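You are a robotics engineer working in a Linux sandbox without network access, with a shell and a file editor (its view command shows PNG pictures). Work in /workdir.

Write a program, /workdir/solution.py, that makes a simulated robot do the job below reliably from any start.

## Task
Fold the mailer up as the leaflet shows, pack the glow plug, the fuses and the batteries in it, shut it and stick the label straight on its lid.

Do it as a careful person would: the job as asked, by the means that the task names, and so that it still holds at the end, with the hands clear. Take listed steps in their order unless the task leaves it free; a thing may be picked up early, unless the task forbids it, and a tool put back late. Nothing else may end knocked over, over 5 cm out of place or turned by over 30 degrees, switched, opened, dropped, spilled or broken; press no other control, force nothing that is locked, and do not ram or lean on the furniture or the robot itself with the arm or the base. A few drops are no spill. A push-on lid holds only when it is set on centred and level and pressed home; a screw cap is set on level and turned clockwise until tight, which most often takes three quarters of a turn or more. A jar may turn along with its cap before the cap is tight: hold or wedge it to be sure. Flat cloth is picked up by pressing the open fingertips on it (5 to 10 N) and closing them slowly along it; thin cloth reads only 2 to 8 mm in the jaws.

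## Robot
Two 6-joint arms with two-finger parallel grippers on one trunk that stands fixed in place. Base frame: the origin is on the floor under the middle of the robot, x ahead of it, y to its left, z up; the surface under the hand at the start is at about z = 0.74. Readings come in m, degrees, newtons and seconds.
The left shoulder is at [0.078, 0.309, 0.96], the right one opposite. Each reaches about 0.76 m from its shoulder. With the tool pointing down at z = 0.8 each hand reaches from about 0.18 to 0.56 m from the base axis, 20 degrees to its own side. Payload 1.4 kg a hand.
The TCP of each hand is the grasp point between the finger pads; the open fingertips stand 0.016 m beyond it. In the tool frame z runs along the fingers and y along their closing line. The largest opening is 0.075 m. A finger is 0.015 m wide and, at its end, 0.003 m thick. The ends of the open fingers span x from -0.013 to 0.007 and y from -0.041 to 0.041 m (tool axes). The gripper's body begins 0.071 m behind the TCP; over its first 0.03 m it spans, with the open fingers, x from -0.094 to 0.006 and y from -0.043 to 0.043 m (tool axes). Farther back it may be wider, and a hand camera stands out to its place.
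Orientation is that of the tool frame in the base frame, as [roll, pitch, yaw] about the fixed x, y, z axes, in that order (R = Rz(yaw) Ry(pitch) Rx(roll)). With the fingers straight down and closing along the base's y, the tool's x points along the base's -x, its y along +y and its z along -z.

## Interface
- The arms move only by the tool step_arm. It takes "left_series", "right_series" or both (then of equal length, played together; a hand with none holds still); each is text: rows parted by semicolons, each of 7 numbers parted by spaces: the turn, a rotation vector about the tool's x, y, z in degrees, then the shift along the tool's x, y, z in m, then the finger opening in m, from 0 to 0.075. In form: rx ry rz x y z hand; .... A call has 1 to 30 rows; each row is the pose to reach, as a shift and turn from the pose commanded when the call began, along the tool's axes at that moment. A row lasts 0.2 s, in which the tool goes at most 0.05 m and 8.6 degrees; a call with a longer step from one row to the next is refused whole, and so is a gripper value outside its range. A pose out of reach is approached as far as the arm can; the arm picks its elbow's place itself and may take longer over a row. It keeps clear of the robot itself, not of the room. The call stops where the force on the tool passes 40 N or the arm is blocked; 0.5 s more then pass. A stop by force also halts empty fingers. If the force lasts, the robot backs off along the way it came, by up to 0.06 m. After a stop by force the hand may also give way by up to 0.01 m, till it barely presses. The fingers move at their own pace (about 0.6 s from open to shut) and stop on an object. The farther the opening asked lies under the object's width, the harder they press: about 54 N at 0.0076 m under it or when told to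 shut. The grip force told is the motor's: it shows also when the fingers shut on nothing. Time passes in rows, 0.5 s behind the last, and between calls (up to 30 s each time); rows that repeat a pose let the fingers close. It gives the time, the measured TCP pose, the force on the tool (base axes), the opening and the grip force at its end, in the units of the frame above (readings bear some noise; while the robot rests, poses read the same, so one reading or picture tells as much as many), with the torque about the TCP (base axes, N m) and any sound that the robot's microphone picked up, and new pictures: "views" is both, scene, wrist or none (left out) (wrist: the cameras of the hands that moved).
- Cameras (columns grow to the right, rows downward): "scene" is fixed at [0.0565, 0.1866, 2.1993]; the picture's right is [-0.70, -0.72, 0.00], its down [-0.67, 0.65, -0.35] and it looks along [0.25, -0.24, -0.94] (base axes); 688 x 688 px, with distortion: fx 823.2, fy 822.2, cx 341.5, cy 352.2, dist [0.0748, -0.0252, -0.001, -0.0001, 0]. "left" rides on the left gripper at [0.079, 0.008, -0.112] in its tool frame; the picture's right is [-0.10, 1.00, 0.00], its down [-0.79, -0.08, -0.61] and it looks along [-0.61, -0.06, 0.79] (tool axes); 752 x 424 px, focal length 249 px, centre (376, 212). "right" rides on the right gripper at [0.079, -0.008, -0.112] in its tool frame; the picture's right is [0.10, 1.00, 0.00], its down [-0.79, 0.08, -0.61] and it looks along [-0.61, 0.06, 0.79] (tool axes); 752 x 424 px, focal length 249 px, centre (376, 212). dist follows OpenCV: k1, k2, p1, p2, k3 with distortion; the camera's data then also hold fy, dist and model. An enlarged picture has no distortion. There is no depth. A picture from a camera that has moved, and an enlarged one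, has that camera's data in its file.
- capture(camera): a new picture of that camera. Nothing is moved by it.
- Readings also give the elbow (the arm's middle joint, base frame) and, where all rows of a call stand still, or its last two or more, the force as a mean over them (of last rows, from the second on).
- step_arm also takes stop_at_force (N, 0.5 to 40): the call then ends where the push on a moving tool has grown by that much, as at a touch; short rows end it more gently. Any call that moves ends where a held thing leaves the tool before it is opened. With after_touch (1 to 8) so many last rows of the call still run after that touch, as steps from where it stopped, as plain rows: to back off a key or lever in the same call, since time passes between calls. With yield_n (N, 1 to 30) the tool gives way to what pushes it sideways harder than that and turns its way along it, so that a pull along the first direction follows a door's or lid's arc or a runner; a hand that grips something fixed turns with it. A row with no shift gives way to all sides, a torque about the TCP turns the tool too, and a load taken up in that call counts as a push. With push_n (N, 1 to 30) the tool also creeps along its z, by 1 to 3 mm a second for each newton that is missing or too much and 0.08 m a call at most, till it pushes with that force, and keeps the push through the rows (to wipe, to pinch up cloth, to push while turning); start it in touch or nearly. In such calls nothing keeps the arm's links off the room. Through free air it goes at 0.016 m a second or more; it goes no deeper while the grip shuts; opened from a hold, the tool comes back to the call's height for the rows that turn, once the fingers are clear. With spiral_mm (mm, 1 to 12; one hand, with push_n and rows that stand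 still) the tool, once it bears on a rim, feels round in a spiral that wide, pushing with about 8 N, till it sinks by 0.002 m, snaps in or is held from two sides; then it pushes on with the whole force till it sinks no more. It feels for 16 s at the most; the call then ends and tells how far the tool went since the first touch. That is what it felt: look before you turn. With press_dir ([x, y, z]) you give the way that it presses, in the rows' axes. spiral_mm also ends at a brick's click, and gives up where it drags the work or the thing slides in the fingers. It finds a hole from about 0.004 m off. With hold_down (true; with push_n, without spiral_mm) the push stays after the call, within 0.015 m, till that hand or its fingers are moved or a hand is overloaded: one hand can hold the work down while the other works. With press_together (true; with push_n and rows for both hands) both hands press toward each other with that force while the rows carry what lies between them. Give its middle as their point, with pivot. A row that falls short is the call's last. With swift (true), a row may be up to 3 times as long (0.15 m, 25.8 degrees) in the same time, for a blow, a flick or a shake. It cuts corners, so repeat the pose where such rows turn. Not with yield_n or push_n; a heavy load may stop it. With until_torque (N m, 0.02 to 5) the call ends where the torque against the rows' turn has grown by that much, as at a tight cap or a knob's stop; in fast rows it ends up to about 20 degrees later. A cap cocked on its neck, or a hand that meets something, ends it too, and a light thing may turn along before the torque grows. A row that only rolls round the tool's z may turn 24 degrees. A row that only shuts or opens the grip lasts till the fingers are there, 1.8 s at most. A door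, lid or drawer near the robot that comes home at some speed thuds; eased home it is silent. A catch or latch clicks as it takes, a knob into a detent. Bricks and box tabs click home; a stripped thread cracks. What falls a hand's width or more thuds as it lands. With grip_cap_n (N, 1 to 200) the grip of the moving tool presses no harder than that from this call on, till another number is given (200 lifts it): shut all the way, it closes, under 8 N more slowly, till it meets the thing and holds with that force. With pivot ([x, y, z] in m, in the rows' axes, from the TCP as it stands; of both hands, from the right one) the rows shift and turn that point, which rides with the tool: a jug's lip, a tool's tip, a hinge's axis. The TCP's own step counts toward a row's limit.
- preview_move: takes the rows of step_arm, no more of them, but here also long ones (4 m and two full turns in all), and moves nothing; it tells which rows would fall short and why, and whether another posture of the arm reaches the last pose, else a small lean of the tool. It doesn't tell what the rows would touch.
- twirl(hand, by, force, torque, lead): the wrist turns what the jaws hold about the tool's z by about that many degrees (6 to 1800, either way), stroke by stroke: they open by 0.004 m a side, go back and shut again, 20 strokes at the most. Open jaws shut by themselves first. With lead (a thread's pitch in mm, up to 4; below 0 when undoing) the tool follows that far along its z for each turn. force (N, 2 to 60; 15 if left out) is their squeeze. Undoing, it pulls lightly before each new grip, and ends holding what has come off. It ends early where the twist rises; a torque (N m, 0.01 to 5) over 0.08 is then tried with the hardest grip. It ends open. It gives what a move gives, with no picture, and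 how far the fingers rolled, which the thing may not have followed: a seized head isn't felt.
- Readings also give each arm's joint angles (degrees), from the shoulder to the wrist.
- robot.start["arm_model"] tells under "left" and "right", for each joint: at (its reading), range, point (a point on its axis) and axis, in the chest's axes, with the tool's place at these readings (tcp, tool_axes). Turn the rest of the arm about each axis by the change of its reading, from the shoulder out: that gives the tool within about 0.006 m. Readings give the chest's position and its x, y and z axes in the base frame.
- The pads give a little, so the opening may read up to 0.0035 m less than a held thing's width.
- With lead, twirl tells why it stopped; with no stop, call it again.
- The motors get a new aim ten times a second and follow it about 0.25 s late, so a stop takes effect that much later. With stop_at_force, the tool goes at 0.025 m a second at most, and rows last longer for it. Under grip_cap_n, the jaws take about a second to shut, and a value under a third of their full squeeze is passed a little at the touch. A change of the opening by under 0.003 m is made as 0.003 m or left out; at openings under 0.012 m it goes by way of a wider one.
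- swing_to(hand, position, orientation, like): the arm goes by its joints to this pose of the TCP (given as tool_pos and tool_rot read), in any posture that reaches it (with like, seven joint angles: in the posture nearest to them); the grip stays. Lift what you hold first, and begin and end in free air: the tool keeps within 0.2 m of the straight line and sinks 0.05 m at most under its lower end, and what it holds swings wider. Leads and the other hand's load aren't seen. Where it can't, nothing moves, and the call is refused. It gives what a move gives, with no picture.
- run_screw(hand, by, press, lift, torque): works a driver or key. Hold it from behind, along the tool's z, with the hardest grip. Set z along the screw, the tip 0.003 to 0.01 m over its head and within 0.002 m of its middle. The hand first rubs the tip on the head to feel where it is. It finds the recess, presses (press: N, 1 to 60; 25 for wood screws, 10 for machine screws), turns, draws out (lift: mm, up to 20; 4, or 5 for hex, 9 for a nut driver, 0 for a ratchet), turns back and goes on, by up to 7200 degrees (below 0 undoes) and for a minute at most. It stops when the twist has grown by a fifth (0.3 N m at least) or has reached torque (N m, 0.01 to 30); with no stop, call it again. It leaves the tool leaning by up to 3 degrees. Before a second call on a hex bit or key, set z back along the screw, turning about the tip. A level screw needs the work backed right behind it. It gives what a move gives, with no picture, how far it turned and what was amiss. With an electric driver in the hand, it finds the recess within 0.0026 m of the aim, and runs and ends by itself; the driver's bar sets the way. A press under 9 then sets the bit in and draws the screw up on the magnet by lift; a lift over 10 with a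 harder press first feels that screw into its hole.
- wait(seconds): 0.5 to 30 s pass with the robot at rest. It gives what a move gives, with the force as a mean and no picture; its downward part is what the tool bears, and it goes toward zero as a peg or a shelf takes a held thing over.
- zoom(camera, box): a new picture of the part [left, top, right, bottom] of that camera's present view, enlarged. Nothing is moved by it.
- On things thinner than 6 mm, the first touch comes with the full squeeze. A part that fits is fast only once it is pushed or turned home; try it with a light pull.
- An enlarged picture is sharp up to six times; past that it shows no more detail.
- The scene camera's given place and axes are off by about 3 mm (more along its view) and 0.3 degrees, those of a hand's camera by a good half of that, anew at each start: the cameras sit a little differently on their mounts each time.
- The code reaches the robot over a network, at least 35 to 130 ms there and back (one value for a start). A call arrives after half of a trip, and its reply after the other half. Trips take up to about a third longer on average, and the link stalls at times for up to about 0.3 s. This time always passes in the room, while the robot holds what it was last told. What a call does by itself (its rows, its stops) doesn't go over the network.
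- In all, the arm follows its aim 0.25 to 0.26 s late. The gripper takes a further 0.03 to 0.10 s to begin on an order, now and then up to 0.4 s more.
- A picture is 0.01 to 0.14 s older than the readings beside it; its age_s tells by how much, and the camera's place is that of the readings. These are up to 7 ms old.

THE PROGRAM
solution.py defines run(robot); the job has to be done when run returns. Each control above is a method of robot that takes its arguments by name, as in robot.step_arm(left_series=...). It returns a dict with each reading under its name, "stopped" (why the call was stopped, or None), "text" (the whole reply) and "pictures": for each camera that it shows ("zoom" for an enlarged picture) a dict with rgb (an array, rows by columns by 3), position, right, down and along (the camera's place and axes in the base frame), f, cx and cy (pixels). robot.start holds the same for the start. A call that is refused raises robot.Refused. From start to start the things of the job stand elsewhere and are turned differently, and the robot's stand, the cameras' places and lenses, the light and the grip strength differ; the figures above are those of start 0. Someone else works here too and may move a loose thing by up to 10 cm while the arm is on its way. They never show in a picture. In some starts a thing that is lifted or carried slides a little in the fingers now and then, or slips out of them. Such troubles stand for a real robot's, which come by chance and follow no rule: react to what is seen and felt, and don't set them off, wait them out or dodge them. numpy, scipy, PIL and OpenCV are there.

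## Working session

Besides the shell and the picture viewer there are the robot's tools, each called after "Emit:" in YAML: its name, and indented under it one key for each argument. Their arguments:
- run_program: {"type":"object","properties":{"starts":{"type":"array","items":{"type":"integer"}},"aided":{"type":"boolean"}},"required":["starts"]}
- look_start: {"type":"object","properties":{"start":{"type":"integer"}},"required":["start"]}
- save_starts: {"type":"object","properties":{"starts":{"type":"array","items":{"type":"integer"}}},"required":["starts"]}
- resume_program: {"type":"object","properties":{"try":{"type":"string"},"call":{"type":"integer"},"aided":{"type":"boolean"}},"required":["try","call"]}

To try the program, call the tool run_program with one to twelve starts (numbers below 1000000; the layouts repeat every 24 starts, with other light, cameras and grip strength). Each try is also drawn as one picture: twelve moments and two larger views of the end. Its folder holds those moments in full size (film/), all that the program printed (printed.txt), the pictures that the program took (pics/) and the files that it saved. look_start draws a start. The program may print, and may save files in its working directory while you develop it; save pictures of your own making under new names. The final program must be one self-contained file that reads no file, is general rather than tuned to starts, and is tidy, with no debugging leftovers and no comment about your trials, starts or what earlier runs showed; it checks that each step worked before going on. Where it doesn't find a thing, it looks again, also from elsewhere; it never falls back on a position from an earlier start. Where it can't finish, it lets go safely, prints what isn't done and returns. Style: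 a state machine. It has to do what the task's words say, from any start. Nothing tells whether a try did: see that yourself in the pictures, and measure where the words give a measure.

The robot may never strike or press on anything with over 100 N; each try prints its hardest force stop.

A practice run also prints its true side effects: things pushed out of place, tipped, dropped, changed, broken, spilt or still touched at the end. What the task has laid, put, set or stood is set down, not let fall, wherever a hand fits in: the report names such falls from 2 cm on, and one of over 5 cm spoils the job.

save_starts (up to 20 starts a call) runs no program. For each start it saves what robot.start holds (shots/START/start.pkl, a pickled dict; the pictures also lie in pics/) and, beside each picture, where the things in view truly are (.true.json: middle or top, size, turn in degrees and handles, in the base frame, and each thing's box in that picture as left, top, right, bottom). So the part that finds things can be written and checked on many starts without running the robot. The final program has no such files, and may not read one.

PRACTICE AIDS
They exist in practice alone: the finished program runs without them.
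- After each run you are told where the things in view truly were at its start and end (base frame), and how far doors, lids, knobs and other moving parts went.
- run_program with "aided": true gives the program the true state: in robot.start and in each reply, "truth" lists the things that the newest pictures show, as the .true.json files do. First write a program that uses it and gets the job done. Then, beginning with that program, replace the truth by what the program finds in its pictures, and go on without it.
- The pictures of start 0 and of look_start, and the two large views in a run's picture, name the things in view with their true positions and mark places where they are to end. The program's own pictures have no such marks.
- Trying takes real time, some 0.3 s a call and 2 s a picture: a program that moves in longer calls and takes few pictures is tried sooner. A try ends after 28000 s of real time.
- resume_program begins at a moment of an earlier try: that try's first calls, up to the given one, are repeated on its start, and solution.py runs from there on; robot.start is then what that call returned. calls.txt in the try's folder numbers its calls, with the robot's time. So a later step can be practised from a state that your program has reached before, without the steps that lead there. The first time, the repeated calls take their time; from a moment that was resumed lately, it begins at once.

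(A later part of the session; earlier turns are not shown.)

```bash
cd /workdir && cat src/40_skills.py
```

```text
# ---------------------------------------------------------------- skills

HOLD = 24       # the force with which a hand holds the mailer down
DRAG = 10       # that with which a fingertip bears on what it drags
PACE = 2


def shelf_distance(X):
    """How near points come to the shelf that the robot's arms stand on."""
    return np.max([X[:, 0] - 155, abs(X[:, 1]) - 425, X[:, 2] - 170], 0).min()


def apart(X, Y):
    return cKDTree(X).query(Y)[0].min()


def longest(tracks):
    """Of hands, each with a track, the first with the longest one."""
    arm, track = max(tracks, key=lambda entry: len(entry[1]))
    if len(track) < 2:
        raise Trouble('the mailer is out of reach')
    return arm, track


class Worker:
    """The movements that the job is made of. Poses are given in the mailer's frame."""

    def __init__(self, robot):
        self.rig = Rig(robot)
        self.left, self.right = self.rig.arms['left'], self.rig.arms['right']
        self.hand = {1: self.right, -1: self.left}
        self.mailer = Tracker(self.rig)
        self.angles = self.mailer.angles
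        self.cartons, self.label = goods(), Label()
        self.things = self.cartons + [self.label]
        self.near, self.far = 330, 625      # from where to where ahead of the robot the table is known to be free

    def at(self, T):
        return self.mailer.M @ T

    def way(self, v):
        return self.mailer.M[:3, :3] @ v

    def where(self, arm):
        return inv(self.mailer.M) @ arm.true_pose()

    @staticmethod
    def up(arm, height):
        """The path on which a hand eases off and rises to a height."""
        path = Path(arm).by(NO_FORCE, rows=1 + int(np.linalg.norm(arm.force) > 8))
        rise = height - path.pose[2, 3]
        return path.by(UP * rise) if rise > 3 else path

    def room(self, X, but=None):
        """How near points come to the robot's own shelf or the things on the table."""
        things = [thing.distance(X).min() for thing in self.things if thing.T is not None and thing is not but]
        return min([shelf_distance(X)] + things)

    def clearance(self, arm, poses, shape=None, but=None):
        """How near a hand in these poses comes to the mailer or to anything else."""
        X = np.vstack([arm.body(T, shape) for T in poses])
        return min(self.room(X, but), card_distance(self.angles, apply(inv(self.mailer.M), X)))

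    def other(self, arm):
        return self.left if arm is self.right else self.right

    def nearest_first(self):
        return (self.left, self.right) if self.mailer.M[1, 3] > 0 else (self.right, self.left)

    def route(self, arm, T, height=80, alone=True):
        """A path that rises to a height and goes on to a pose of the base frame, by a detour where it must."""
        other = self.other(arm).body(self.other(arm).true_pose())

        def room(poses):
            hands = [apart(arm.body(step), other) - 14 for step in poses if alone]
            return min([self.clearance(arm, poses)] + hands)

        start = self.up(arm, height).pose
        enough = min(22, room([start, T]) - 3)
        detours = [np.zeros(3), UP * 70, self.way([0, -110, 0]), np.array([-70, 0, 30]), np.array([-110, 0, 90]), np.array([0, 90 * arm.side, 20])]
        ways = [(shifted(start, a), shifted(T, b)) for a in detours for b in detours]
        paths = []
        for A, B in sorted(ways, key=lambda w: gap(start, w[0])[0] + gap(*w)[0] + gap(w[1], T)[0]):
            path = self.up(arm, height).grip(0)
            first = len(path.rows) - 1
            if all(max(gap(start, step)) <= 1 or arm.posture(step) is not None for step in (A, B, T)):
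                for step in (A, B, T):
                    if max(gap(path.pose, step)) > 1.5:
                        path.swing(step)
                paths.append((room([arm.forward(row[0]) for row in path.rows[first:]]), path))
                if paths[-1][0] >= enough:
                    break
        if not paths:
            raise Trouble('the %s hand cannot reach its place' % arm.name)
        return max(paths, key=lambda entry: entry[0])[1]

    def go(self, *goals, height=80, **options):
        """Takes hands to poses of the base frame. One waits for the other as long as it takes to keep them apart."""
        paths = [self.route(arm, T, height, len(goals) == 1) for arm, T in goals]
        if len(paths) == 2:
            tracks = [[path.arm.body(path.arm.forward(row[0])) for row in path.rows] for path in paths]

            def merit(delay):
                n = max(map(len, tracks)) + abs(delay)
                rows = [np.clip(np.arange(n) - max(0, way * delay), 0, len(track) - 1) for track, way in zip(tracks, (1, -1))]
                return min(45, *[apart(tracks[0][i], tracks[1][j]) for i, j in zip(*rows)]) - abs(delay) / 10

            delay = max((0, 4, -4, 9, -9, len(tracks[1]), -len(tracks[0])), key=merit)
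            paths[delay < 0].rows[:0] = paths[delay < 0].rows[:1] * abs(delay)
        self.rig.play(*paths, **options)
        for arm, T in goals:
            if arm.slack or gap(arm.true_pose(), T)[0] > 25:
                LOG('RESYNC', arm.name, arm.slack, (arm.true_pose() - T)[:3, 3])
                self.rig.swing_to(arm, arm.aim - arm.offset)

    def park(self, *arms):
        """Takes hands out to their own sides, from where their cameras overlook the mailer."""
        y = np.clip(self.mailer.M[1, 3], -100, 140)
        self.go(*[(arm, pose([300, y + 305 * arm.side, 190], attitude(130 * arm.side, (150 * arm.side, 12)))) for arm in arms])

    def look(self):
        """Checks the mailer's place and creases with the hands' cameras."""
        if not self.mailer.observe(*map(self.rig.picture, HANDS)):
            raise Trouble('the mailer is not to be seen')

    def approach(self, height, *goals, **options):
        """Takes hands to this height above their places and looks; again if the mailer has been moved."""
        for _ in range(3):
            before = self.mailer.M
            self.go(*[(arm, self.at(raised(T, height))) for arm, T in goals], height=max(height, 80), **options)
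            self.look()
            if max(gap(before, self.mailer.M)) < 15:
                return
        raise Trouble('the mailer does not lie still')

    def hold(self, arm, T, force, against=NO_FORCE):
        """A hand comes down on the card and presses."""
        T = self.at(T)
        against = self.way(against)
        self.rig.play(Path(arm).grip(0).to(shifted(T, UP * 10), rows=3).to(T, -UP * 3).to(T, (against - UP * force) / 2))
        if abs(arm.true_pose()[2, 3] - T[2, 3]) > 14:
            raise Trouble('the %s hand did not come down on the card' % arm.name)
        excess = np.clip(arm.felt[2] - force / 2, -4, 10)
        self.rig.play(Path(arm).to(T, against - UP * (force - excess), rows=2))
        REP('hold', arm)

    def pinch(self, arm, T, depth=45, force=30):
        """Takes a panel between the fingers."""
        self.rig.play(Path(arm).grip(30).to(self.at(shifted(T, -T[:3, 2] * depth)), rows=2).to(self.at(T), step=15))
        self.rig.settle(arm, self.at(T), 2.5)
        self.rig.play(Path(arm).grip(0).dwell(3), grip_cap_n=force)
        REP('pinched', arm)
        if arm.width < 1:
            raise Trouble('the fingers missed the card')

    def unpinch(self, arm):
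        path = Path(arm).to(arm.true_pose(), rows=2).grip(30).dwell(3)
        self.rig.play(path.by(-path.pose[:3, 2] * 60), grip_cap_n=200)

    def clamp(self, arm, sign):
        """Draws the ears at one side together, which stands the front and the back wall upright."""
        bias = 0
        for _ in range(5):
            walls = np.array([self.angles[name] for name in WALLS])
            reach = next((r for r in range(35, 45) if on_ears(self.angles, sign, r)[1] < OPEN), 45)
            path = Path(arm)
            for t in np.r_[0, 0, np.linspace(0, 1, 9)]:
                T, opening = on_ears({**self.angles, **dict(zip(WALLS, walls + t * (94 - walls)))}, sign, reach)
                above = not path.rows
                path.grip(opening).to(self.at(shifted(T, [0, bias, 10 * above])), -UP * min(14, 1.5 * len(path.rows)), rows=1 + 2 * above)
            self.rig.play(path.dwell())
            REP('clamped', arm)
            self.mailer.expect({name: 88 for name in WALLS}, UNSURE)
            self.look()
            front, back = (self.angles[name] for name in WALLS)
            if min(front, back) > 85:
                return
            bias += np.clip(0.25 * (front - back), -2.5, 2.5)
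            self.rig.play(self.up(arm, 80))
            self.mailer.expect({name: min(self.angles[name], 76) for name in WALLS}, 6)
            self.look()
        raise Trouble('the front and the back wall do not come upright')

    def withdraw(self, height, *arms):
        self.rig.play(*[self.up(arm, height) for arm in arms])
        self.look()

    def touch(self, move):
        """One hand holds the mailer, and the other comes against the card where the bend begins."""
        arm, holder, bend = self.hand[move.sign], self.hand[-move.sign], move.bend
        touch, aside = bend.pose(bend.start), bend.aside(bend.start)
        beside = shifted(touch, aside * 12)
        above = shifted(beside, -touch[:3, 2] * 55)
        if move.holding == 'pinch':
            self.go((arm, self.at(pose([move.sign * 170, 0, 170], leaning(0, 45, move.sign)))))
            self.approach(90, (holder, move.held))
            self.pinch(holder, move.held)
            self.rig.play(Path(holder).to(holder.true_pose(), -UP * 14, rows=2))
            self.approach(80, (arm, above))
        elif move.holding == 'clamp':
            self.approach(90, (holder, move.held), (arm, above))
            self.clamp(holder, -move.sign)
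        else:
            self.approach(80, (holder, move.held), (arm, above))
            self.hold(holder, move.held, np.clip(10 * bend.push + bend.inward, 19, HOLD), aside * min(6, 2 + bend.inward))
        self.mailer.expect({name: self.angles[name] for name in bend.outcome(bend.start)}, 5)
        self.mailer.expect({bend.crease: bend.start}, UNSURE)
        height = touch[2, 3] - standing(touch[:3, :3], 0, 0)[2, 3]
        down = -UP * np.interp(height, [0, 3], [3.5 if bend.inward > 3 else 1, 0])
        path = Path(arm).grip(bend.opening(bend.start)).to(self.at(above)).to(self.at(blend(above, beside, 0.75))).to(self.at(beside), down, rows=2)
        self.rig.play(path.to(self.at(touch), down - self.way(aside) * bend.inward, rows=3).dwell())
        error = self.where(arm)[:3, 3] - touch[:3, 3]
        LOG('touch', bend.crease, error, 'F', self.mailer.M[:3, :3].T @ arm.felt)
        if bend.inward > 3:
            bend.shift = np.clip(error, -6, 6)

    def follow(self, arm, bend, start, goal):
        path = Path(arm)
        for angle in np.linspace(start, goal, int((goal - start) / 11) + 2)[1:]:
            path.grip(bend.opening(angle)).to(self.at(bend.pose(angle)), self.way(bend.force(angle)), 10 if bend.inward > 3 else 30)
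        return path

    def stroke(self, arm, bend, goal):
        """Bends a crease towards the goal, harder while the fingers lag behind, and tells the angle reached."""
        angles = np.arange(bend.start, goal + 30)
        places = np.array([bend.pose(angle)[:3, 3] for angle in angles])
        marks = [bend.start] + [mark for mark in (60, 100, 125) if bend.start + 20 < mark < goal - 12] + [goal] * 4
        for start, mark in zip(marks, marks[1:]):
            self.rig.play(self.follow(arm, bend, start, mark))
            here = self.where(arm)[:3, 3]
            misses = np.linalg.norm(places - here, axis=1)
            reached = angles[misses.argmin()]
            REP('   stroke %.0f/%.0f off %.0f push %.1f out %.1f' % (reached, mark, misses.min(), bend.push, bend.outward), arm)
            if misses.min() > 32 or reached > goal - 2 - bend.inward / 2:
                break
            along, across = bend.directions(reached)
            bend.push += np.clip(0.2 * (bend.pose(mark)[:3, 3] - here) @ across, -1, 2)
            if reached > 50:
                bend.outward += np.clip(0.2 * (places[misses.argmin()] - here) @ along, -1, 1.5)
        return reached

    def release(self, arm, bend, angle):
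        """The fingers go back with the card until it stays, and get clear of it."""
        path, rest = Path(arm), bend.left_at(angle)
        for step in np.linspace(angle, rest, int((angle - rest) / 15) + 2)[1:]:
            path.to(self.at(shifted(bend.pose(step), bend.aside(step) * 12 * (bend.inward > 3))))
        self.mailer.expect(bend.outcome(angle), 6)
        self.rig.play(path.by(self.way(bend.aside(rest)) * 12).by(-path.pose[:3, 2] * 55))

    def fold(self, move):
        """Bends a crease past the angle at which it is to stay, lets it set, and looks at it."""
        arm, holder = self.hand[move.sign], self.hand[-move.sign]
        self.touch(move)
        reached = self.stroke(arm, move.bend, move.goal)
        if move.goal > 60:
            self.rig.wait(3)
            REP('   dwell', arm)
        self.release(arm, move.bend, reached)
        if move.holding == 'pinch':
            self.withdraw(90, arm)
            self.unpinch(holder)
        else:
            self.withdraw(90, arm, holder)

    def roll(self, move):
        """Raises a side, rolls it in and draws its tabs into their slots. Tells how many of them clicked."""
        arm, holder, roll = self.hand[move.sign], self.hand[-move.sign], move.bend
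        self.touch(move)
        self.rig.play(self.follow(arm, roll, roll.start, move.goal))
        REP('rolled', arm)
        before, here = self.rig.clicks, arm.true_pose()[:3, 3]
        for pinch in (8, 6, 10, 5, 8):
            if self.squeeze(arm, roll.sign, here):
                self.draw_down(arm, pinch)
            if self.rig.clicks > before:
                break
            self.rig.play(Path(arm).to(arm.true_pose()).grip(arm.width + 6).dwell())
        self.rig.play(Path(arm).to(arm.true_pose(), rows=2).grip(arm.width + 22).dwell(2))
        self.rig.play(self.up(arm, 80 if self.rig.clicks > before else 115), grip_cap_n=200)
        REP('up', arm)
        self.mailer.know(roll.outcome(move.goal), 3 if self.rig.clicks > before else UNSURE)
        self.withdraw(80, holder)
        return self.rig.clicks - before

    def squeeze(self, arm, sign, place):
        """Shuts a double wall, and tells whether it did. The hand rocks outward meanwhile, which lifts the tabs over the base."""
        inward, outward, upright = (pose(place, self.way(leaning(31, lean, sign))) for lean in (-7, 4, 0))
        self.rig.play(Path(arm).to(inward, step=10).grip(0).dwell(2).to(outward, rows=3).dwell().to(upright).dwell(), grip_cap_n=25)
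        REP('squeezed', arm)
        return arm.width < 11

    def draw_down(self, arm, pinch):
        """Grips a shut double wall so lightly that the fingers slide down it, and take the inner wall along."""
        self.rig.play(Path(arm).to(arm.true_pose()).grip(arm.width + 4).dwell())
        self.rig.play(Path(arm).grip(0).dwell(4), grip_cap_n=pinch)
        REP('regripped %d' % pinch, arm)
        self.rig.play(Path(arm).by(-UP * 2, force=-UP * 21, rows=5).dwell())
        REP('slid', arm)

    def seat(self, arm, sign, y):
        """Presses a double wall down by its top, which drives its tabs home."""
        T = standing(leaning(28, 0, sign), sign * 88.5, y, WALL + 1)
        self.approach(85, (arm, T))
        self.hold(arm, T, 18)
        self.rig.play(Path(arm).dwell(3))
        self.withdraw(85, arm)

    def crease_flap(self, arm, holder, sign):
        """Takes the flap between the fingers and turns it over as far as the wrist allows."""
        def grasp(lid, flap):
            return self.at(on_flap({**self.angles, 'lid': lid, 'flap': flap}, sign))

        def through(*stages):
            path = Path(arm)
            for lid, flap in between(stages):
                path.to(grasp(lid, flap))
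            return path

        T = on_flap(self.angles, sign)
        self.approach(80, (arm, shifted(T, -T[:3, 2] * 55)), (holder, on_wall(-sign)))
        self.hold(holder, on_wall(-sign), 20)
        start = self.angles['lid'], self.angles['flap']
        self.pinch(arm, on_flap(self.angles, sign), 52)
        far = next(flap for flap in range(104, 60, -2) if arm.solve(grasp(-14, flap + 4), arm.aim)[1] < 1)
        self.rig.play(through(start, (-14, far)).dwell(2))
        REP('turned %d' % far, arm)
        self.rig.wait(2)
        self.rig.play(through((-14, far), (0, KEPT * far)))
        self.unpinch(arm)
        self.mailer.expect({'flap': KEPT * far, 'lid': 0}, UNSURE)
        self.withdraw(90, holder)

    def astride(self, arm, sign, panel, *stages):
        """The path through stages of lid angle, flap angle, the hand's lean, its opening and its downward push."""
        path = Path(arm)
        for lid, flap, lean, opening, push in between(stages):
            T = on_corner({**self.angles, 'lid': lid, 'flap': flap}, sign, lean, opening, panel)
            path.grip(opening).to(self.at(T), -UP * push)
        return path

    def tuck(self, arm, sign):
        """Pinches the corner of lid and flap, and brings it down so that the flap goes in behind the front wall."""
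        self.approach(0, (arm, shifted(on_corner(self.angles, sign, 10, 46, 'flap'), UP * 30)))
        lid, flap = self.angles['lid'], self.angles['flap']
        T = self.at(on_corner(self.angles, sign, 10, 46, 'flap'))
        self.rig.play(Path(arm).grip(46).to(shifted(T, UP * 15), rows=3))
        self.rig.settle(arm, shifted(T, UP * 15), 2)
        self.rig.play(Path(arm).to(T, -UP, rows=2))
        REP('landed', arm)
        self.rig.play(self.astride(arm, sign, 'flap', (lid, flap, 10, 46, 1), (max(lid, 5), flap + 15, 10, 46, 5), (max(lid, 8), 95, 8, 46, 5),
                                   (max(lid, 14), 118, 3, 44, 5), (max(lid, 24), 120, 0, 36, 5), (max(lid, 30), 132, 5, 26, 3), (45, 132, 20, 26, 2.5),
                                   (72, 130, 45, 26, 2)), grip_cap_n=15)
        REP('over', arm)
        self.rig.play(self.astride(arm, sign, 'lid', (72, 130, 45, 26, 2), (76, 100, 18, 36, 3), (80, 95, 15, 56, 4), (91, 90, 15, 56, 14)).dwell(3), grip_cap_n=200)
        self.rig.play(self.up(arm, 140))
        self.mailer.expect({'lid': 88, 'flap': 90}, UNSURE)
        self.look()

    def passable(self, arm, poses):
        """These poses, up to the first in which a hand cannot work on the mailer."""
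        def fits(T):
            return (T[0, 3] > self.near and abs(wrap(bearing(T[:3, 0]) - bearing(arm.points[0] - T[:3, 3]))) < 120
                    and all(arm.posture(step) is not None for step in (T, raised(T, 90))) and self.room(arm.body(T)) > 12)

        return list(takewhile(fits, poses))

    def trail(self, arm, spot, course):
        """The poses in which a fingertip can follow a spot of the mailer along a course, as far as it can."""
        places, best = [apply(M, spot) for M in course], []
        home = bearing(arm.points[0] - places[0])
        for lean, camera in product((22, 36, 10, 50), (0, 50 * arm.side, -50 * arm.side, 95 * arm.side, -95 * arm.side)):
            poses = [standing(attitude(home + camera, (home, lean)), *place) for place in places]
            if len(best) < len(poses) and self.passable(arm, [poses[len(best)]]) and self.clearance(arm, poses[:1], UPPER_POINTS) > 12:
                best = max(best, self.passable(arm, poses), key=len)
        return best

    def land(self, *tracks):
        """Sets shut fingers down, with care, at the starts of their tracks, and presses."""
        self.rig.play(*[Path(arm).grip(0).to(shifted(track[0], UP * 12), rows=3) for arm, track in tracks])
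        for arm, track in tracks:
            self.rig.settle(arm, shifted(track[0], UP * 12), 2)
        self.rig.play(*[Path(arm).to(track[0], -UP * 2).to(track[0], -UP * DRAG, rows=3).dwell() for arm, track in tracks])
        LOG('landed', *[((arm.true_pose() - track[0])[:3, 3], arm.felt) for arm, track in tracks])

    def haul(self, *tracks, down=0.0):
        """Hands follow their tracks in step, pressing down with this force, and make up for their lag in the end."""
        paths = [Path(arm) for arm, _ in tracks]
        for path, (_, track) in zip(paths, tracks):
            for A, B in zip(track, track[1:]):
                step = (B - A)[:3, 3]
                path.to(B, down * (0.5 * step / max(np.linalg.norm(step), 8) - UP), 45, PACE)
        self.rig.play(*[path.dwell() for path in paths])
        for _ in range(2):
            lags = [(arm, (track[-1] - arm.true_pose())[:3, 3] * [1, 1, 0]) for arm, track in tracks]
            REP('hauling lag %s' % [round(np.linalg.norm(lag)) for _, lag in lags], *[arm for arm, _ in lags])
            if not 5 < max(np.linalg.norm(lag) for _, lag in lags) < 40:
                break
            self.rig.play(*[Path(arm).by(lag, force=arm.force, rows=2).dwell() for arm, lag in lags])

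    def lift_off(self, *arms):
        """Hands that have slid something relax where they are, and rise."""
        self.rig.play(*[Path(arm).to(arm.true_pose(), rows=3).by(UP * 80) for arm in arms])

    def reach_for(self, *tracks):
        """Takes hands above the starts of their tracks. Tells whether the mailer still lies where it did, and the tracks as they now lie."""
        before = self.mailer.M
        self.approach(90, *[(arm, inv(before) @ track[0]) for arm, track in tracks])
        if max(gap(before, self.mailer.M)) > 20:
            return []
        return [(arm, [self.at(inv(before) @ T) for T in track]) for arm, track in tracks]

    def steer(self, course):
        """Takes the mailer by its front wall along a course of poses, as far as one grip reaches."""
        tracks = [(arm, self.passable(arm, [M @ on_front(self.angles, camera, 18, 15) for M in course]))
                  for camera in (0, 180) for arm in self.nearest_first()]
        arm, track = longest(tracks)
        G = inv(course[0]) @ track[0]
        self.park(self.other(arm))
        if self.reach_for((arm, track)):
            self.pinch(arm, G, force=20)
            held, start = shifted(G, (self.where(arm) - G)[:3, 3] * [1, 1, 0]), arm.true_pose()
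            self.haul((arm, [M @ held for M in course[:len(track)]]))
            self.mailer.follow(held[:3, 3], arm.true_pose()[:3, 3], turn_of((arm.true_pose() @ inv(start))[:3, :3])[2])
            self.unpinch(arm)
            self.look()

    def slide(self, course):
        """Slides the mailer along a straight course with a fingertip, as far as it reaches."""
        arm, track = longest((arm, self.trail(arm, spot, course)) for spot in flat_spots(self.angles)[:4] for arm in self.nearest_first())
        self.park(self.other(arm))
        self.drag_mailer((arm, track))

    def swivel(self, course):
        """Turns the mailer along a course with a fingertip of each hand, as far as they reach."""
        def clear(ends):
            lines = [np.linspace(arm.points[0], T[:3, 3], 12)[:, :2] for arm, T in zip(arms, ends)]
            return apart(*lines) > 170 and apart(*[arm.body(T) for arm, T in zip(arms, ends)]) > 60

        arms, options = (self.left, self.right), []
        for pair in product(*[[self.trail(arm, spot, course[:9]) for spot in flat_spots(self.angles)] for arm in arms]):
            steps = list(takewhile(clear, zip(*pair)))
            if len(steps) > 1:
                options.append((len(steps) * gap(*steps[0])[0], steps))
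        if not options:
            raise Trouble('the mailer is out of reach')
        self.drag_mailer(*zip(arms, zip(*max(options, key=lambda option: option[0])[1])))

    def drag_mailer(self, *tracks):
        """Fingertips drag the mailer along their tracks. It slips a little under them."""
        LOG('tracks', *[(arm.name, (inv(self.mailer.M) @ track[0])[:2, 3], track[0][:2, 3], track[-1][:2, 3], len(track), round(bearing(track[0][:3, 0])), round(np.degrees(np.arccos(-track[0][2, 2])))) for arm, track in tracks])
        if tracks := self.reach_for(*tracks):
            self.land(*tracks)
            before = np.array([arm.true_pose()[:3, 3] for arm, _ in tracks])
            self.haul(*tracks, down=DRAG)
            after = before + 0.8 * ([arm.true_pose()[:3, 3] for arm, _ in tracks] - before)
            twist = wrap(bearing(after[-1] - after[0]) - bearing(before[-1] - before[0]))
            self.mailer.follow(apply(inv(self.mailer.M), before.mean(0)), after.mean(0), twist)
            LOG('hauled', self.mailer.x[24:27], true_place())
            self.lift_off(*[arm for arm, _ in tracks])
            self.look()
```

```bash
cd /workdir && cat src/50_plan.py src/60_job.py
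```

```text
# ---------------------------------------------------------------- room to work in

CLOSING_PLACE = flat_pose(424, -5, -90)
AMPLE, ENOUGH = 24, 11              # the margin that a move is planned with, and that it is still made with


def legs(*stops):
    """Poses, close together, that lead from each stop to the next."""
    poses = [stops[0]]
    for A, B in zip(stops, stops[1:]):
        distance, angle = gap(A, B)
        poses += [blend(A, B, t) for t in np.linspace(0, 1, int(np.ceil(max(distance / 22, angle / 6) - 0.05)) + 1)[1:]]
    return poses


def card_points(angles, poses):
    """Points on the edges of the mailer in each of these poses."""
    X = edge_places(angles, slice(None, None, 4), np.zeros(len(EDGE_PANEL[::4])))[0]
    return np.array([apply(M, X) for M in poses])


class Planner(Packer):
    """Finds the places at which the mailer can be worked on, and the ways to get it there and the cartons out of the way."""

    def __init__(self, robot):
        super().__init__(robot)
        self.side = 1           # where the lid lies while the front and the back wall are raised
        self.sites = {}         # by the name of a move: the mailer's place for it, and the points that it sweeps

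    def swept(self, M, keys, angles):
        return np.vstack([self.hand[sign].body(M @ T) for sign, T in keys] + [card_points(angles, [M])[0]])

    def margin(self, M, keys, angles=None):
        """How well hands reach these poses with the mailer at M, and keep off the shelf and the feeder."""
        margins = []
        for sign, T in keys:
            arm = self.hand[sign]
            q = arm.posture(M @ T)
            if q is None:
                return -100
            margins.append(3 * np.minimum(q - arm.low, arm.high - q).min())
        X = self.swept(M, keys, angles or self.angles)
        return min(*margins, shelf_distance(X), self.label.distance(X).min())

    def site(self, moves, places, start):
        """The place at which the most of these moves can be made in a row, and their number."""
        def merit(M):
            margins = []
            for move in moves:
                margins.append(self.margin(M, move.keys, move.bend.rest))
                if margins[-1] < AMPLE:
                    break
            good = [margin for margin in margins if margin >= AMPLE]
            distance, angle = gap(start, M)
            return len(good), min(good + [45] if good else margins) - distance / 12 - angle

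        (count, _), M = max(((merit(M), M) for M in places), key=lambda entry: entry[0])
        return M, max(count, 1)

    def plan(self):
        """Chooses the mailer's places for all moves up to the rolled sides."""
        M = self.mailer.M
        ahead = card_points(self.angles, [M])[..., 0]
        self.near, self.far = min(self.near, ahead.min() + 25), max(self.far, ahead.max() + 5)
        options = []
        for side in (1, -1):
            moves, angles = rehearse(self.angles, lambda angles: wall_move(angles, side))
            places = [flat_pose(405, y, 90 - 90 * side) for y in range(-80, 161, 20)]
            first, count = self.site(moves, places, M)
            options.append(((count, -gap(M, first)[1]), side, moves, places))
        _, self.side, moves, places = max(options, key=lambda option: option[0])
        stages = [(moves, places), (rehearse(angles, lambda angles: ear_move(angles) or side_move(angles))[0],
                                    [flat_pose(x, y, -90) for x in (400, 420) for y in range(40, 201, 20)])]
        for moves, places in stages:
            while moves:
                goal, count = self.site(moves, places, M)
                way = card_points(moves[0].bend.rest, self.course(M, goal, moves[0].bend.rest)).reshape(-1, 3)
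                for move in moves[:count]:
                    X = np.vstack([way, self.swept(goal, move.keys, move.bend.rest)])
                    self.sites[move.name], way = (goal, X[X[:, 2] < 50]), way[:0]
                LOG('site', goal[:2, 3], bearing(goal[:3, 0]), [move.name for move in moves[:count]])
                M, moves = goal, moves[count:]

    def course(self, M, goal, angles):
        """The mailer's poses on its way to a goal. Without a handle it slides or turns, and turns only where there is room."""
        if has_handle(angles):
            return legs(M, goal)
        start, end = M @ MIDDLE, goal @ MIDDLE
        distance, angle = gap(M, goal)
        if angle < (12 if distance > 25 else 4):
            return legs(M, shifted(M, (goal - M)[:3, 3]))
        pivots = [T[:3, 3] for T in (start, end) if 380 < T[0, 3] < 475 and -60 < T[1, 3] < 170]
        options = []
        for pivot in pivots + [(x, y, 0) for x in (390, 415, 440, 465) for y in range(-40, 161, 25)]:
            poses = [T @ inv(MIDDLE) for T in legs(start, pose(pivot, start[:3, :3]), pose(pivot, end[:3, :3]), end)]
            X = card_points(angles, poses)
            lack = (np.maximum(0, 28 - self.label.distance(X).min(1)) + np.maximum(0, X[..., 0].max(1) - self.far)
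                    + np.maximum(0, 160 - X[..., 0].min(1)))
            slides = sum(np.linalg.norm(T[:3, 3] - pivot) > 1 for T in (start, end))
            options.append((len(poses) + 12 * slides + lack.sum() / 2, poses))
        return min(options, key=lambda option: option[0])[1]

    def in_the_way(self, X):
        return [carton for carton in self.cartons if not carton.packed and carton.T is not None and carton.distance(X).min() < 24]

    def way_out(self, carton, zone, later):
        """What it costs to drag a carton out of a zone, and better out of a later one too; and the fingers' poses for it."""
        card = card_points(self.angles, [self.mailer.M])[0]
        others = np.vstack([other.rim() for other in self.cartons if other is not carton and other.T is not None] + [UP * 1000])
        least = [min(limit, carton.distance(X).min() - 1) for X, limit in ((card, 6), (others, 12))]
        options = []
        for x in range(int(np.clip(carton.T[0, 3], 310, 365)), 580, 22):
            for y in range(170, 525, 22):
                way = legs(carton.T, pose([x, y, carton.height], carton.T[:3, :3]))
                near = [np.array([carton.distance(X, T).min() for T in way]) for X in (card, others)]
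                if len(way) > 1 and near[0].min() >= max(least[0], 0.5):
                    lacks = [(38 - carton.distance(X, way[-1]).min()) * weight for X, weight in ((zone, 30), (later, 5), (others, 10))]
                    options.append((22 * len(way) + np.maximum(lacks, 0).sum() + 300 * (near[1].min() < least[1]), way))
        for cost, way in sorted(options, key=lambda option: option[0])[:40]:
            if self.carton_grasp(carton, way[-1]) is not None:
                poses = self.dragging(carton, way)
                if poses:
                    return cost, poses
        return np.inf, None

    def label_plan(self):
        """The way of holding the label, and the mailer's place, that leave the most room for peeling and laying it."""
        M, options = self.mailer.M, []
        places = [M] + [pose([425, y, 0], M[:3, :3]) for y in (0, -45, -90, -130)]
        for style in [(camera, lean, tilt) for tilt in (45, 33) for camera in (180, 0) for lean in (0, 20, -20, 40)]:
            poses = [self.label.T @ T for T in peeling(style)]
            postures = [self.right.posture(T) for T in poses]
            if any(q is None for q in postures):
                continue
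            reach = min(3 * np.minimum(postures - self.right.low, self.right.high - postures).min(),
                        shelf_distance(np.vstack([self.right.body(T) for T in poses])))
            keys = [(1, T) for T in laying(style)[::3] + [shifted(laying(style)[0], UP * 45), BESIDE_LABEL]]
            keys += [(-1, T) for T in (on_label(10, 40), on_label(10, -38), shifted(on_label(10, 40), UP * 60))]
            hands = apart(self.left.body(M @ on_label(8, 34)), self.right.body(M @ laying(style)[-1]))
            for place in places:
                merit = min(reach, self.margin(place, keys), hands - 25, 30) - gap(M, place)[0] / 25 - abs(style[1]) / 10 - (45 - style[2]) / 3
                options.append((merit, style, place))
        if not options:
            raise Trouble('the label is out of reach')
        LOG('label plan', max(options, key=lambda option: option[0])[:2])
        return max(options, key=lambda option: option[0])[1:]


# ---------------------------------------------------------------- the job

class GiveUp(Exception):
    """A step has failed too often."""


class Job(Planner):
    """The state machine. Each state does one thing and names the next state; take_stock goes by what has been seen."""

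    def __init__(self, robot):
        super().__init__(robot)
        self.attempts = Counter()
        self.wanted = None          # the course on which the mailer is to be moved
        self.corrections = 0        # how many short moves of the mailer have been made in a row
        self.blocking = None        # the cartons to be moved, and the zone that they are to leave
        self.tabs = Counter()       # by a side's sign: how many of its two tabs have clicked home
        self.inspected = False
        self.style = None           # how the label is held
        self.label_state = 'on the feeder'

    def run(self):
        state = 'survey'
        try:
            while state != 'done':
                state = self.step(state)
        except GiveUp as reason:
            print('Stopped:', reason)
            self.leave()
        for _, work in self.undone():
            print('Not done:', work)

    def step(self, state):
        try:
            return getattr(self, state)()
        except (Trouble, self.rig.robot.Refused) as trouble:
            LOG('TROUBLE', state, trouble)
            self.attempt('trouble in ' + state, 8, str(trouble))
            return 'recover'

    def attempt(self, name, limit, reason='it does not succeed'):
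        """Counts an attempt at something, and tells how many went before."""
        self.attempts[name] += 1
        if self.attempts[name] > limit:
            raise GiveUp('%s: %s' % (name, reason))
        return self.attempts[name] - 1

    def undone(self):
        """The states whose work is not done, in their order, each with its work."""
        angles, shut = self.angles, self.angles['lid'] > 80
        steps = [('raise_walls', 'raising the front and the back wall', wall_move(angles, self.side)),
                 ('fold_ears', 'folding the ears in', ear_move(angles)),
                 ('seat_tabs', 'pressing the tabs home', self.unseated()),
                 ('roll_sides', 'rolling the side walls in', side_move(angles)),
                 ('pack', 'packing the goods', not all(carton.packed for carton in self.cartons)),
                 ('fold_wings', 'folding the wings of the lid', not shut and wing_move(angles)),
                 ('fold_flap', 'folding the tuck flap', not shut and angles['flap'] < 42),
                 ('shut_lid', 'shutting the lid', not shut),
                 ('peel_label', 'peeling the label off', self.label_state == 'on the feeder'),
                 ('lay_label', 'laying the label on the lid', self.label_state in ('on the feeder', 'in the hand')),
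                 ('smooth_label', 'sticking the label down straight', self.label_state != 'stuck')]
        return [(state, work) for state, work, pending in steps if pending]

    def unseated(self):
        return [sign for sign in SIDES if rolled(self.angles, sign) and self.tabs[sign] < 2]

    def take_stock(self):
        return (self.undone() + [('finish', '')])[0][0]

    # -------- getting ready

    def survey(self):
        pictures = {name: Picture(data, name) for name, data in self.rig.robot.start['pictures'].items()}
        self.mailer.place(450, 0, 0)
        self.mailer.place(*self.mailer.search(pictures['scene'], (450, 0, 0), 200, 180), 6, 3)
        self.mailer.observe(pictures['scene'])
        self.mailer.observe(pictures['left'], pictures['right'])
        for thing in self.things:
            self.spot(thing, pictures['scene'])
        for arm in self.hand.values():
            self.rig.swing_to(arm, arm.posture(pose([330, 250 * arm.side, 170], attitude(150 * arm.side))))
        self.look()
        return 'lay_plan'

    def lay_plan(self):
        missing = [thing for thing in self.things if thing.T is None]
        if missing:
            self.find(*missing)
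            self.park(self.left, self.right)
        self.plan()
        return 'take_stock'

    def head_for(self, goal, X=None):
        """The state that brings the mailer nearer to a goal, or clears the way there and the points X of cartons."""
        self.wanted = self.course(self.mailer.M, goal, self.angles)
        zone = card_points(self.angles, self.wanted).reshape(-1, 3)
        return self.clear(zone if X is None else np.vstack([zone, X])) or 'move_mailer'

    def clear(self, zone):
        """The state that clears a zone of cartons, or None if there are none in it."""
        self.blocking = self.in_the_way(zone), zone
        return 'move_carton' if self.blocking[0] else None

    def move_carton(self):
        self.attempt('moving the cartons', 24)
        cartons, zone = self.blocking
        later = np.vstack([zone] + [X for name, (_, X) in self.sites.items() if name not in self.attempts and not self.inspected])
        ways = [(*self.way_out(carton, zone, later), carton) for carton in cartons]
        _, poses, carton = min(ways, key=lambda way: way[0])
        if poses is None:
            raise Trouble('the %s cannot be moved' % carton.name)
        LOG('drag', carton.name, poses[0][:2, 3], poses[-1][:2, 3], [round(way[0]) for way in ways if way[1]])
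        if self.right.true_pose()[1, 3] > -150:
            self.park(self.right)
        self.drag(carton, poses)
        return 'take_stock'

    def move_mailer(self):
        self.attempt('moving the mailer', 20)
        LOG('move', self.wanted[0][:2, 3], bearing(self.wanted[0][:3, 0]), '->', self.wanted[-1][:2, 3], bearing(self.wanted[-1][:3, 0]))
        course = self.wanted
        self.corrections = self.corrections + 1 if len(course) < 4 else 0
        turns = [gap(A, B)[1] > 0.1 for A, B in zip(course, course[1:])]
        leg = course[:(turns + [not turns[0]]).index(not turns[0]) + 1]
        if has_handle(self.angles):
            self.steer(course)
        elif turns[0]:
            self.swivel(leg)
        else:
            self.slide(leg)
        return 'take_stock'

    def lies_at(self, goal, distance, angle):
        """Whether the mailer lies within these bounds of a goal. They widen with each small correction that falls short."""
        return (gap(self.mailer.M, goal) < np.array([distance, angle]) * (1 + self.corrections / 4)).all()

    def make_room(self, move):
        """The state that makes room for a move, or None if it can be made where the mailer lies."""
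        M, goal = self.mailer.M, self.sites[move.name][0]
        if self.lies_at(goal, 12, 5) or self.lies_at(goal, np.inf, 13) and self.margin(M, move.keys) > ENOUGH:
            return self.clear(self.swept(M, move.keys, self.angles))
        return self.head_for(goal, self.swept(goal, move.keys, self.angles))

    def make_ready_to_close(self):
        """The state that brings the mailer to where it is packed and shut, or None if it is there."""
        return None if self.lies_at(CLOSING_PLACE, 20, 7) else self.head_for(CLOSING_PLACE)

    # -------- folding

    def make(self, move):
        if state := self.make_room(move):
            return state
        self.attempt(move.name, 5)
        if isinstance(move.bend, Roll):
            self.count_tabs(move.sign, self.roll(move))
        else:
            self.fold(move)
        return 'take_stock'

    def raise_walls(self):
        return self.make(wall_move(self.angles, self.side))

    def fold_ears(self):
        return self.make(ear_move(self.angles))

    def roll_sides(self):
        return self.make(side_move(self.angles))

    def seat_tabs(self):
        sign = self.unseated()[0]
        before, clicks = self.attempt('the tabs on the ' + SIDES[sign], 8), self.rig.clicks
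        self.seat(self.hand[sign], sign, (0, -26, 22)[before % 3])
        self.count_tabs(sign, self.rig.clicks - clicks + 2 * (before % 3 == 2))
        return 'take_stock'

    def count_tabs(self, sign, clicks):
        """Two tabs in their slots lock a side, and two locked sides the walls between them."""
        self.tabs[sign] += clicks
        if self.tabs[sign] >= 2 and rolled(self.angles, sign):
            self.mailer.know(double_wall(sign), 0)
        if min(self.tabs[1], self.tabs[-1]) >= 2 and not side_move(self.angles):
            self.mailer.know(dict.fromkeys(WALLS, 90), 0)

    # -------- packing

    def pack(self):
        if self.load:
            return 'set_carton_in'
        if state := self.make_ready_to_close():
            return state
        loose = [carton for carton in self.cartons if not carton.packed]
        if not self.inspected or any(carton.T is None for carton in loose):
            self.park(self.left)
            self.go((self.right, self.at(shifted(on_wall(1), [60, -10, 90]))))
            self.find(*loose)
            self.inspected = True
        next_ones = loose[:1] if loose[0].in_front else loose
        for carton in next_ones:
            G = self.carton_grasp(carton, carton.T)
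            if G is not None:
                self.attempt('picking up the ' + carton.name, 8)
                self.pick(carton, G)
                return 'pack'
        self.blocking = next_ones, card_points(self.angles, [self.mailer.M])[0]
        return 'move_carton'

    def set_carton_in(self):
        self.set_in()
        return 'check_packing'

    def check_packing(self):
        T = self.inspect()
        alone = not any(carton.packed for carton in self.cartons[1:])
        if T is not None and self.cartons[0].packed and alone and T[1, 3] > -24 and self.attempt('making room inside', 9) < 3:
            self.nudge(T)
            return 'check_packing'
        for carton in self.cartons:
            carton.T = None if carton.packed else carton.T
        return 'take_stock'

    # -------- shutting and labelling

    def fold_wings(self):
        if state := self.make_ready_to_close():
            return state
        move = wing_move(self.angles)
        self.attempt(move.name, 4)
        self.fold(move)
        return 'take_stock'

    def fold_flap(self):
        if state := self.make_ready_to_close():
            return state
        self.attempt('folding the flap', 4)
        self.crease_flap(self.right, self.left, 1)
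        return 'take_stock'

    def shut_lid(self):
        self.attempt('shutting the lid', 4)
        self.tuck(self.right, 1)
        return 'take_stock'

    def peel_label(self):
        self.style, place = self.label_plan()
        if not self.lies_at(place, 20, 5):
            return self.head_for(place)
        self.attempt('peeling the label', 6)
        self.park(self.left)
        if self.peel(self.style):
            self.label_state = 'in the hand'
        return 'take_stock'

    def lay_label(self):
        self.attempt('laying the label', 3)
        self.lay(self.style)
        self.label_state = 'on the lid'
        return 'take_stock'

    def smooth_label(self):
        self.attempt('smoothing the label', 2, 'it is not seen to lie straight on the lid')
        self.smooth()
        T = self.label_on_lid()
        if T is not None and abs(wrap(bearing(T[:3, 0]), 180)) < 10:
            self.label_state = 'stuck'
        return 'take_stock'

    def finish(self):
        self.park(self.left, self.right)
        self.look()
        return 'take_stock' if self.undone() else 'done'

    # -------- when something has gone wrong

    def let_go(self, arm):
        """A hand that carries nothing eases off, opens if it grips the card, and backs away."""
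        path = Path(arm).to(arm.true_pose(), rows=2)
        if arm.width > 1:
            path.grip(max(arm.opening, arm.width + 14)).dwell(3)
        self.rig.play(path.by(UP * 25 - path.pose[:3, 2] * 35 if path.pose[2, 3] < 150 else -path.pose[:3, 2] * 35))
        self.rig.play(self.up(arm, 110))

    def recover(self):
        """Gets the hands clear and looks at everything afresh."""
        if self.load and self.left.width < 5:
            self.load, self.left.shape = None, HAND_POINTS
        busy = [self.left] * bool(self.load) + [self.right] * (self.label_state == 'in the hand')
        for arm in self.hand.values():
            if arm not in busy:
                self.let_go(arm)
        self.park(self.left, self.right)
        self.mailer.expect({name: self.angles[name] for name in WALLS + ('lid', 'flap') if self.angles[name] > 8}, UNSURE)
        self.mailer.disturb(10, 4)
        self.look()
        if not self.sites:
            return 'lay_plan'
        if self.load:
            return 'take_stock'
        if self.inspected and not all(carton.packed for carton in self.cartons):
            self.inspected = False
            return 'check_packing'
        self.find(*[carton for carton in self.cartons if not carton.packed])
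        return 'take_stock'

    def leave(self):
        """Sets down what is held, and takes the hands away."""
        try:
            if self.load:
                self.go((self.left, shifted(self.load[1], UP * 30)))
                self.unload(self.load[1])
            for arm in self.hand.values():
                self.let_go(arm)
            self.park(self.left, self.right)
        except (Trouble, self.rig.robot.Refused) as trouble:
            print('The hands are not clear:', trouble)


def run(robot):
    Job(robot).run()
```

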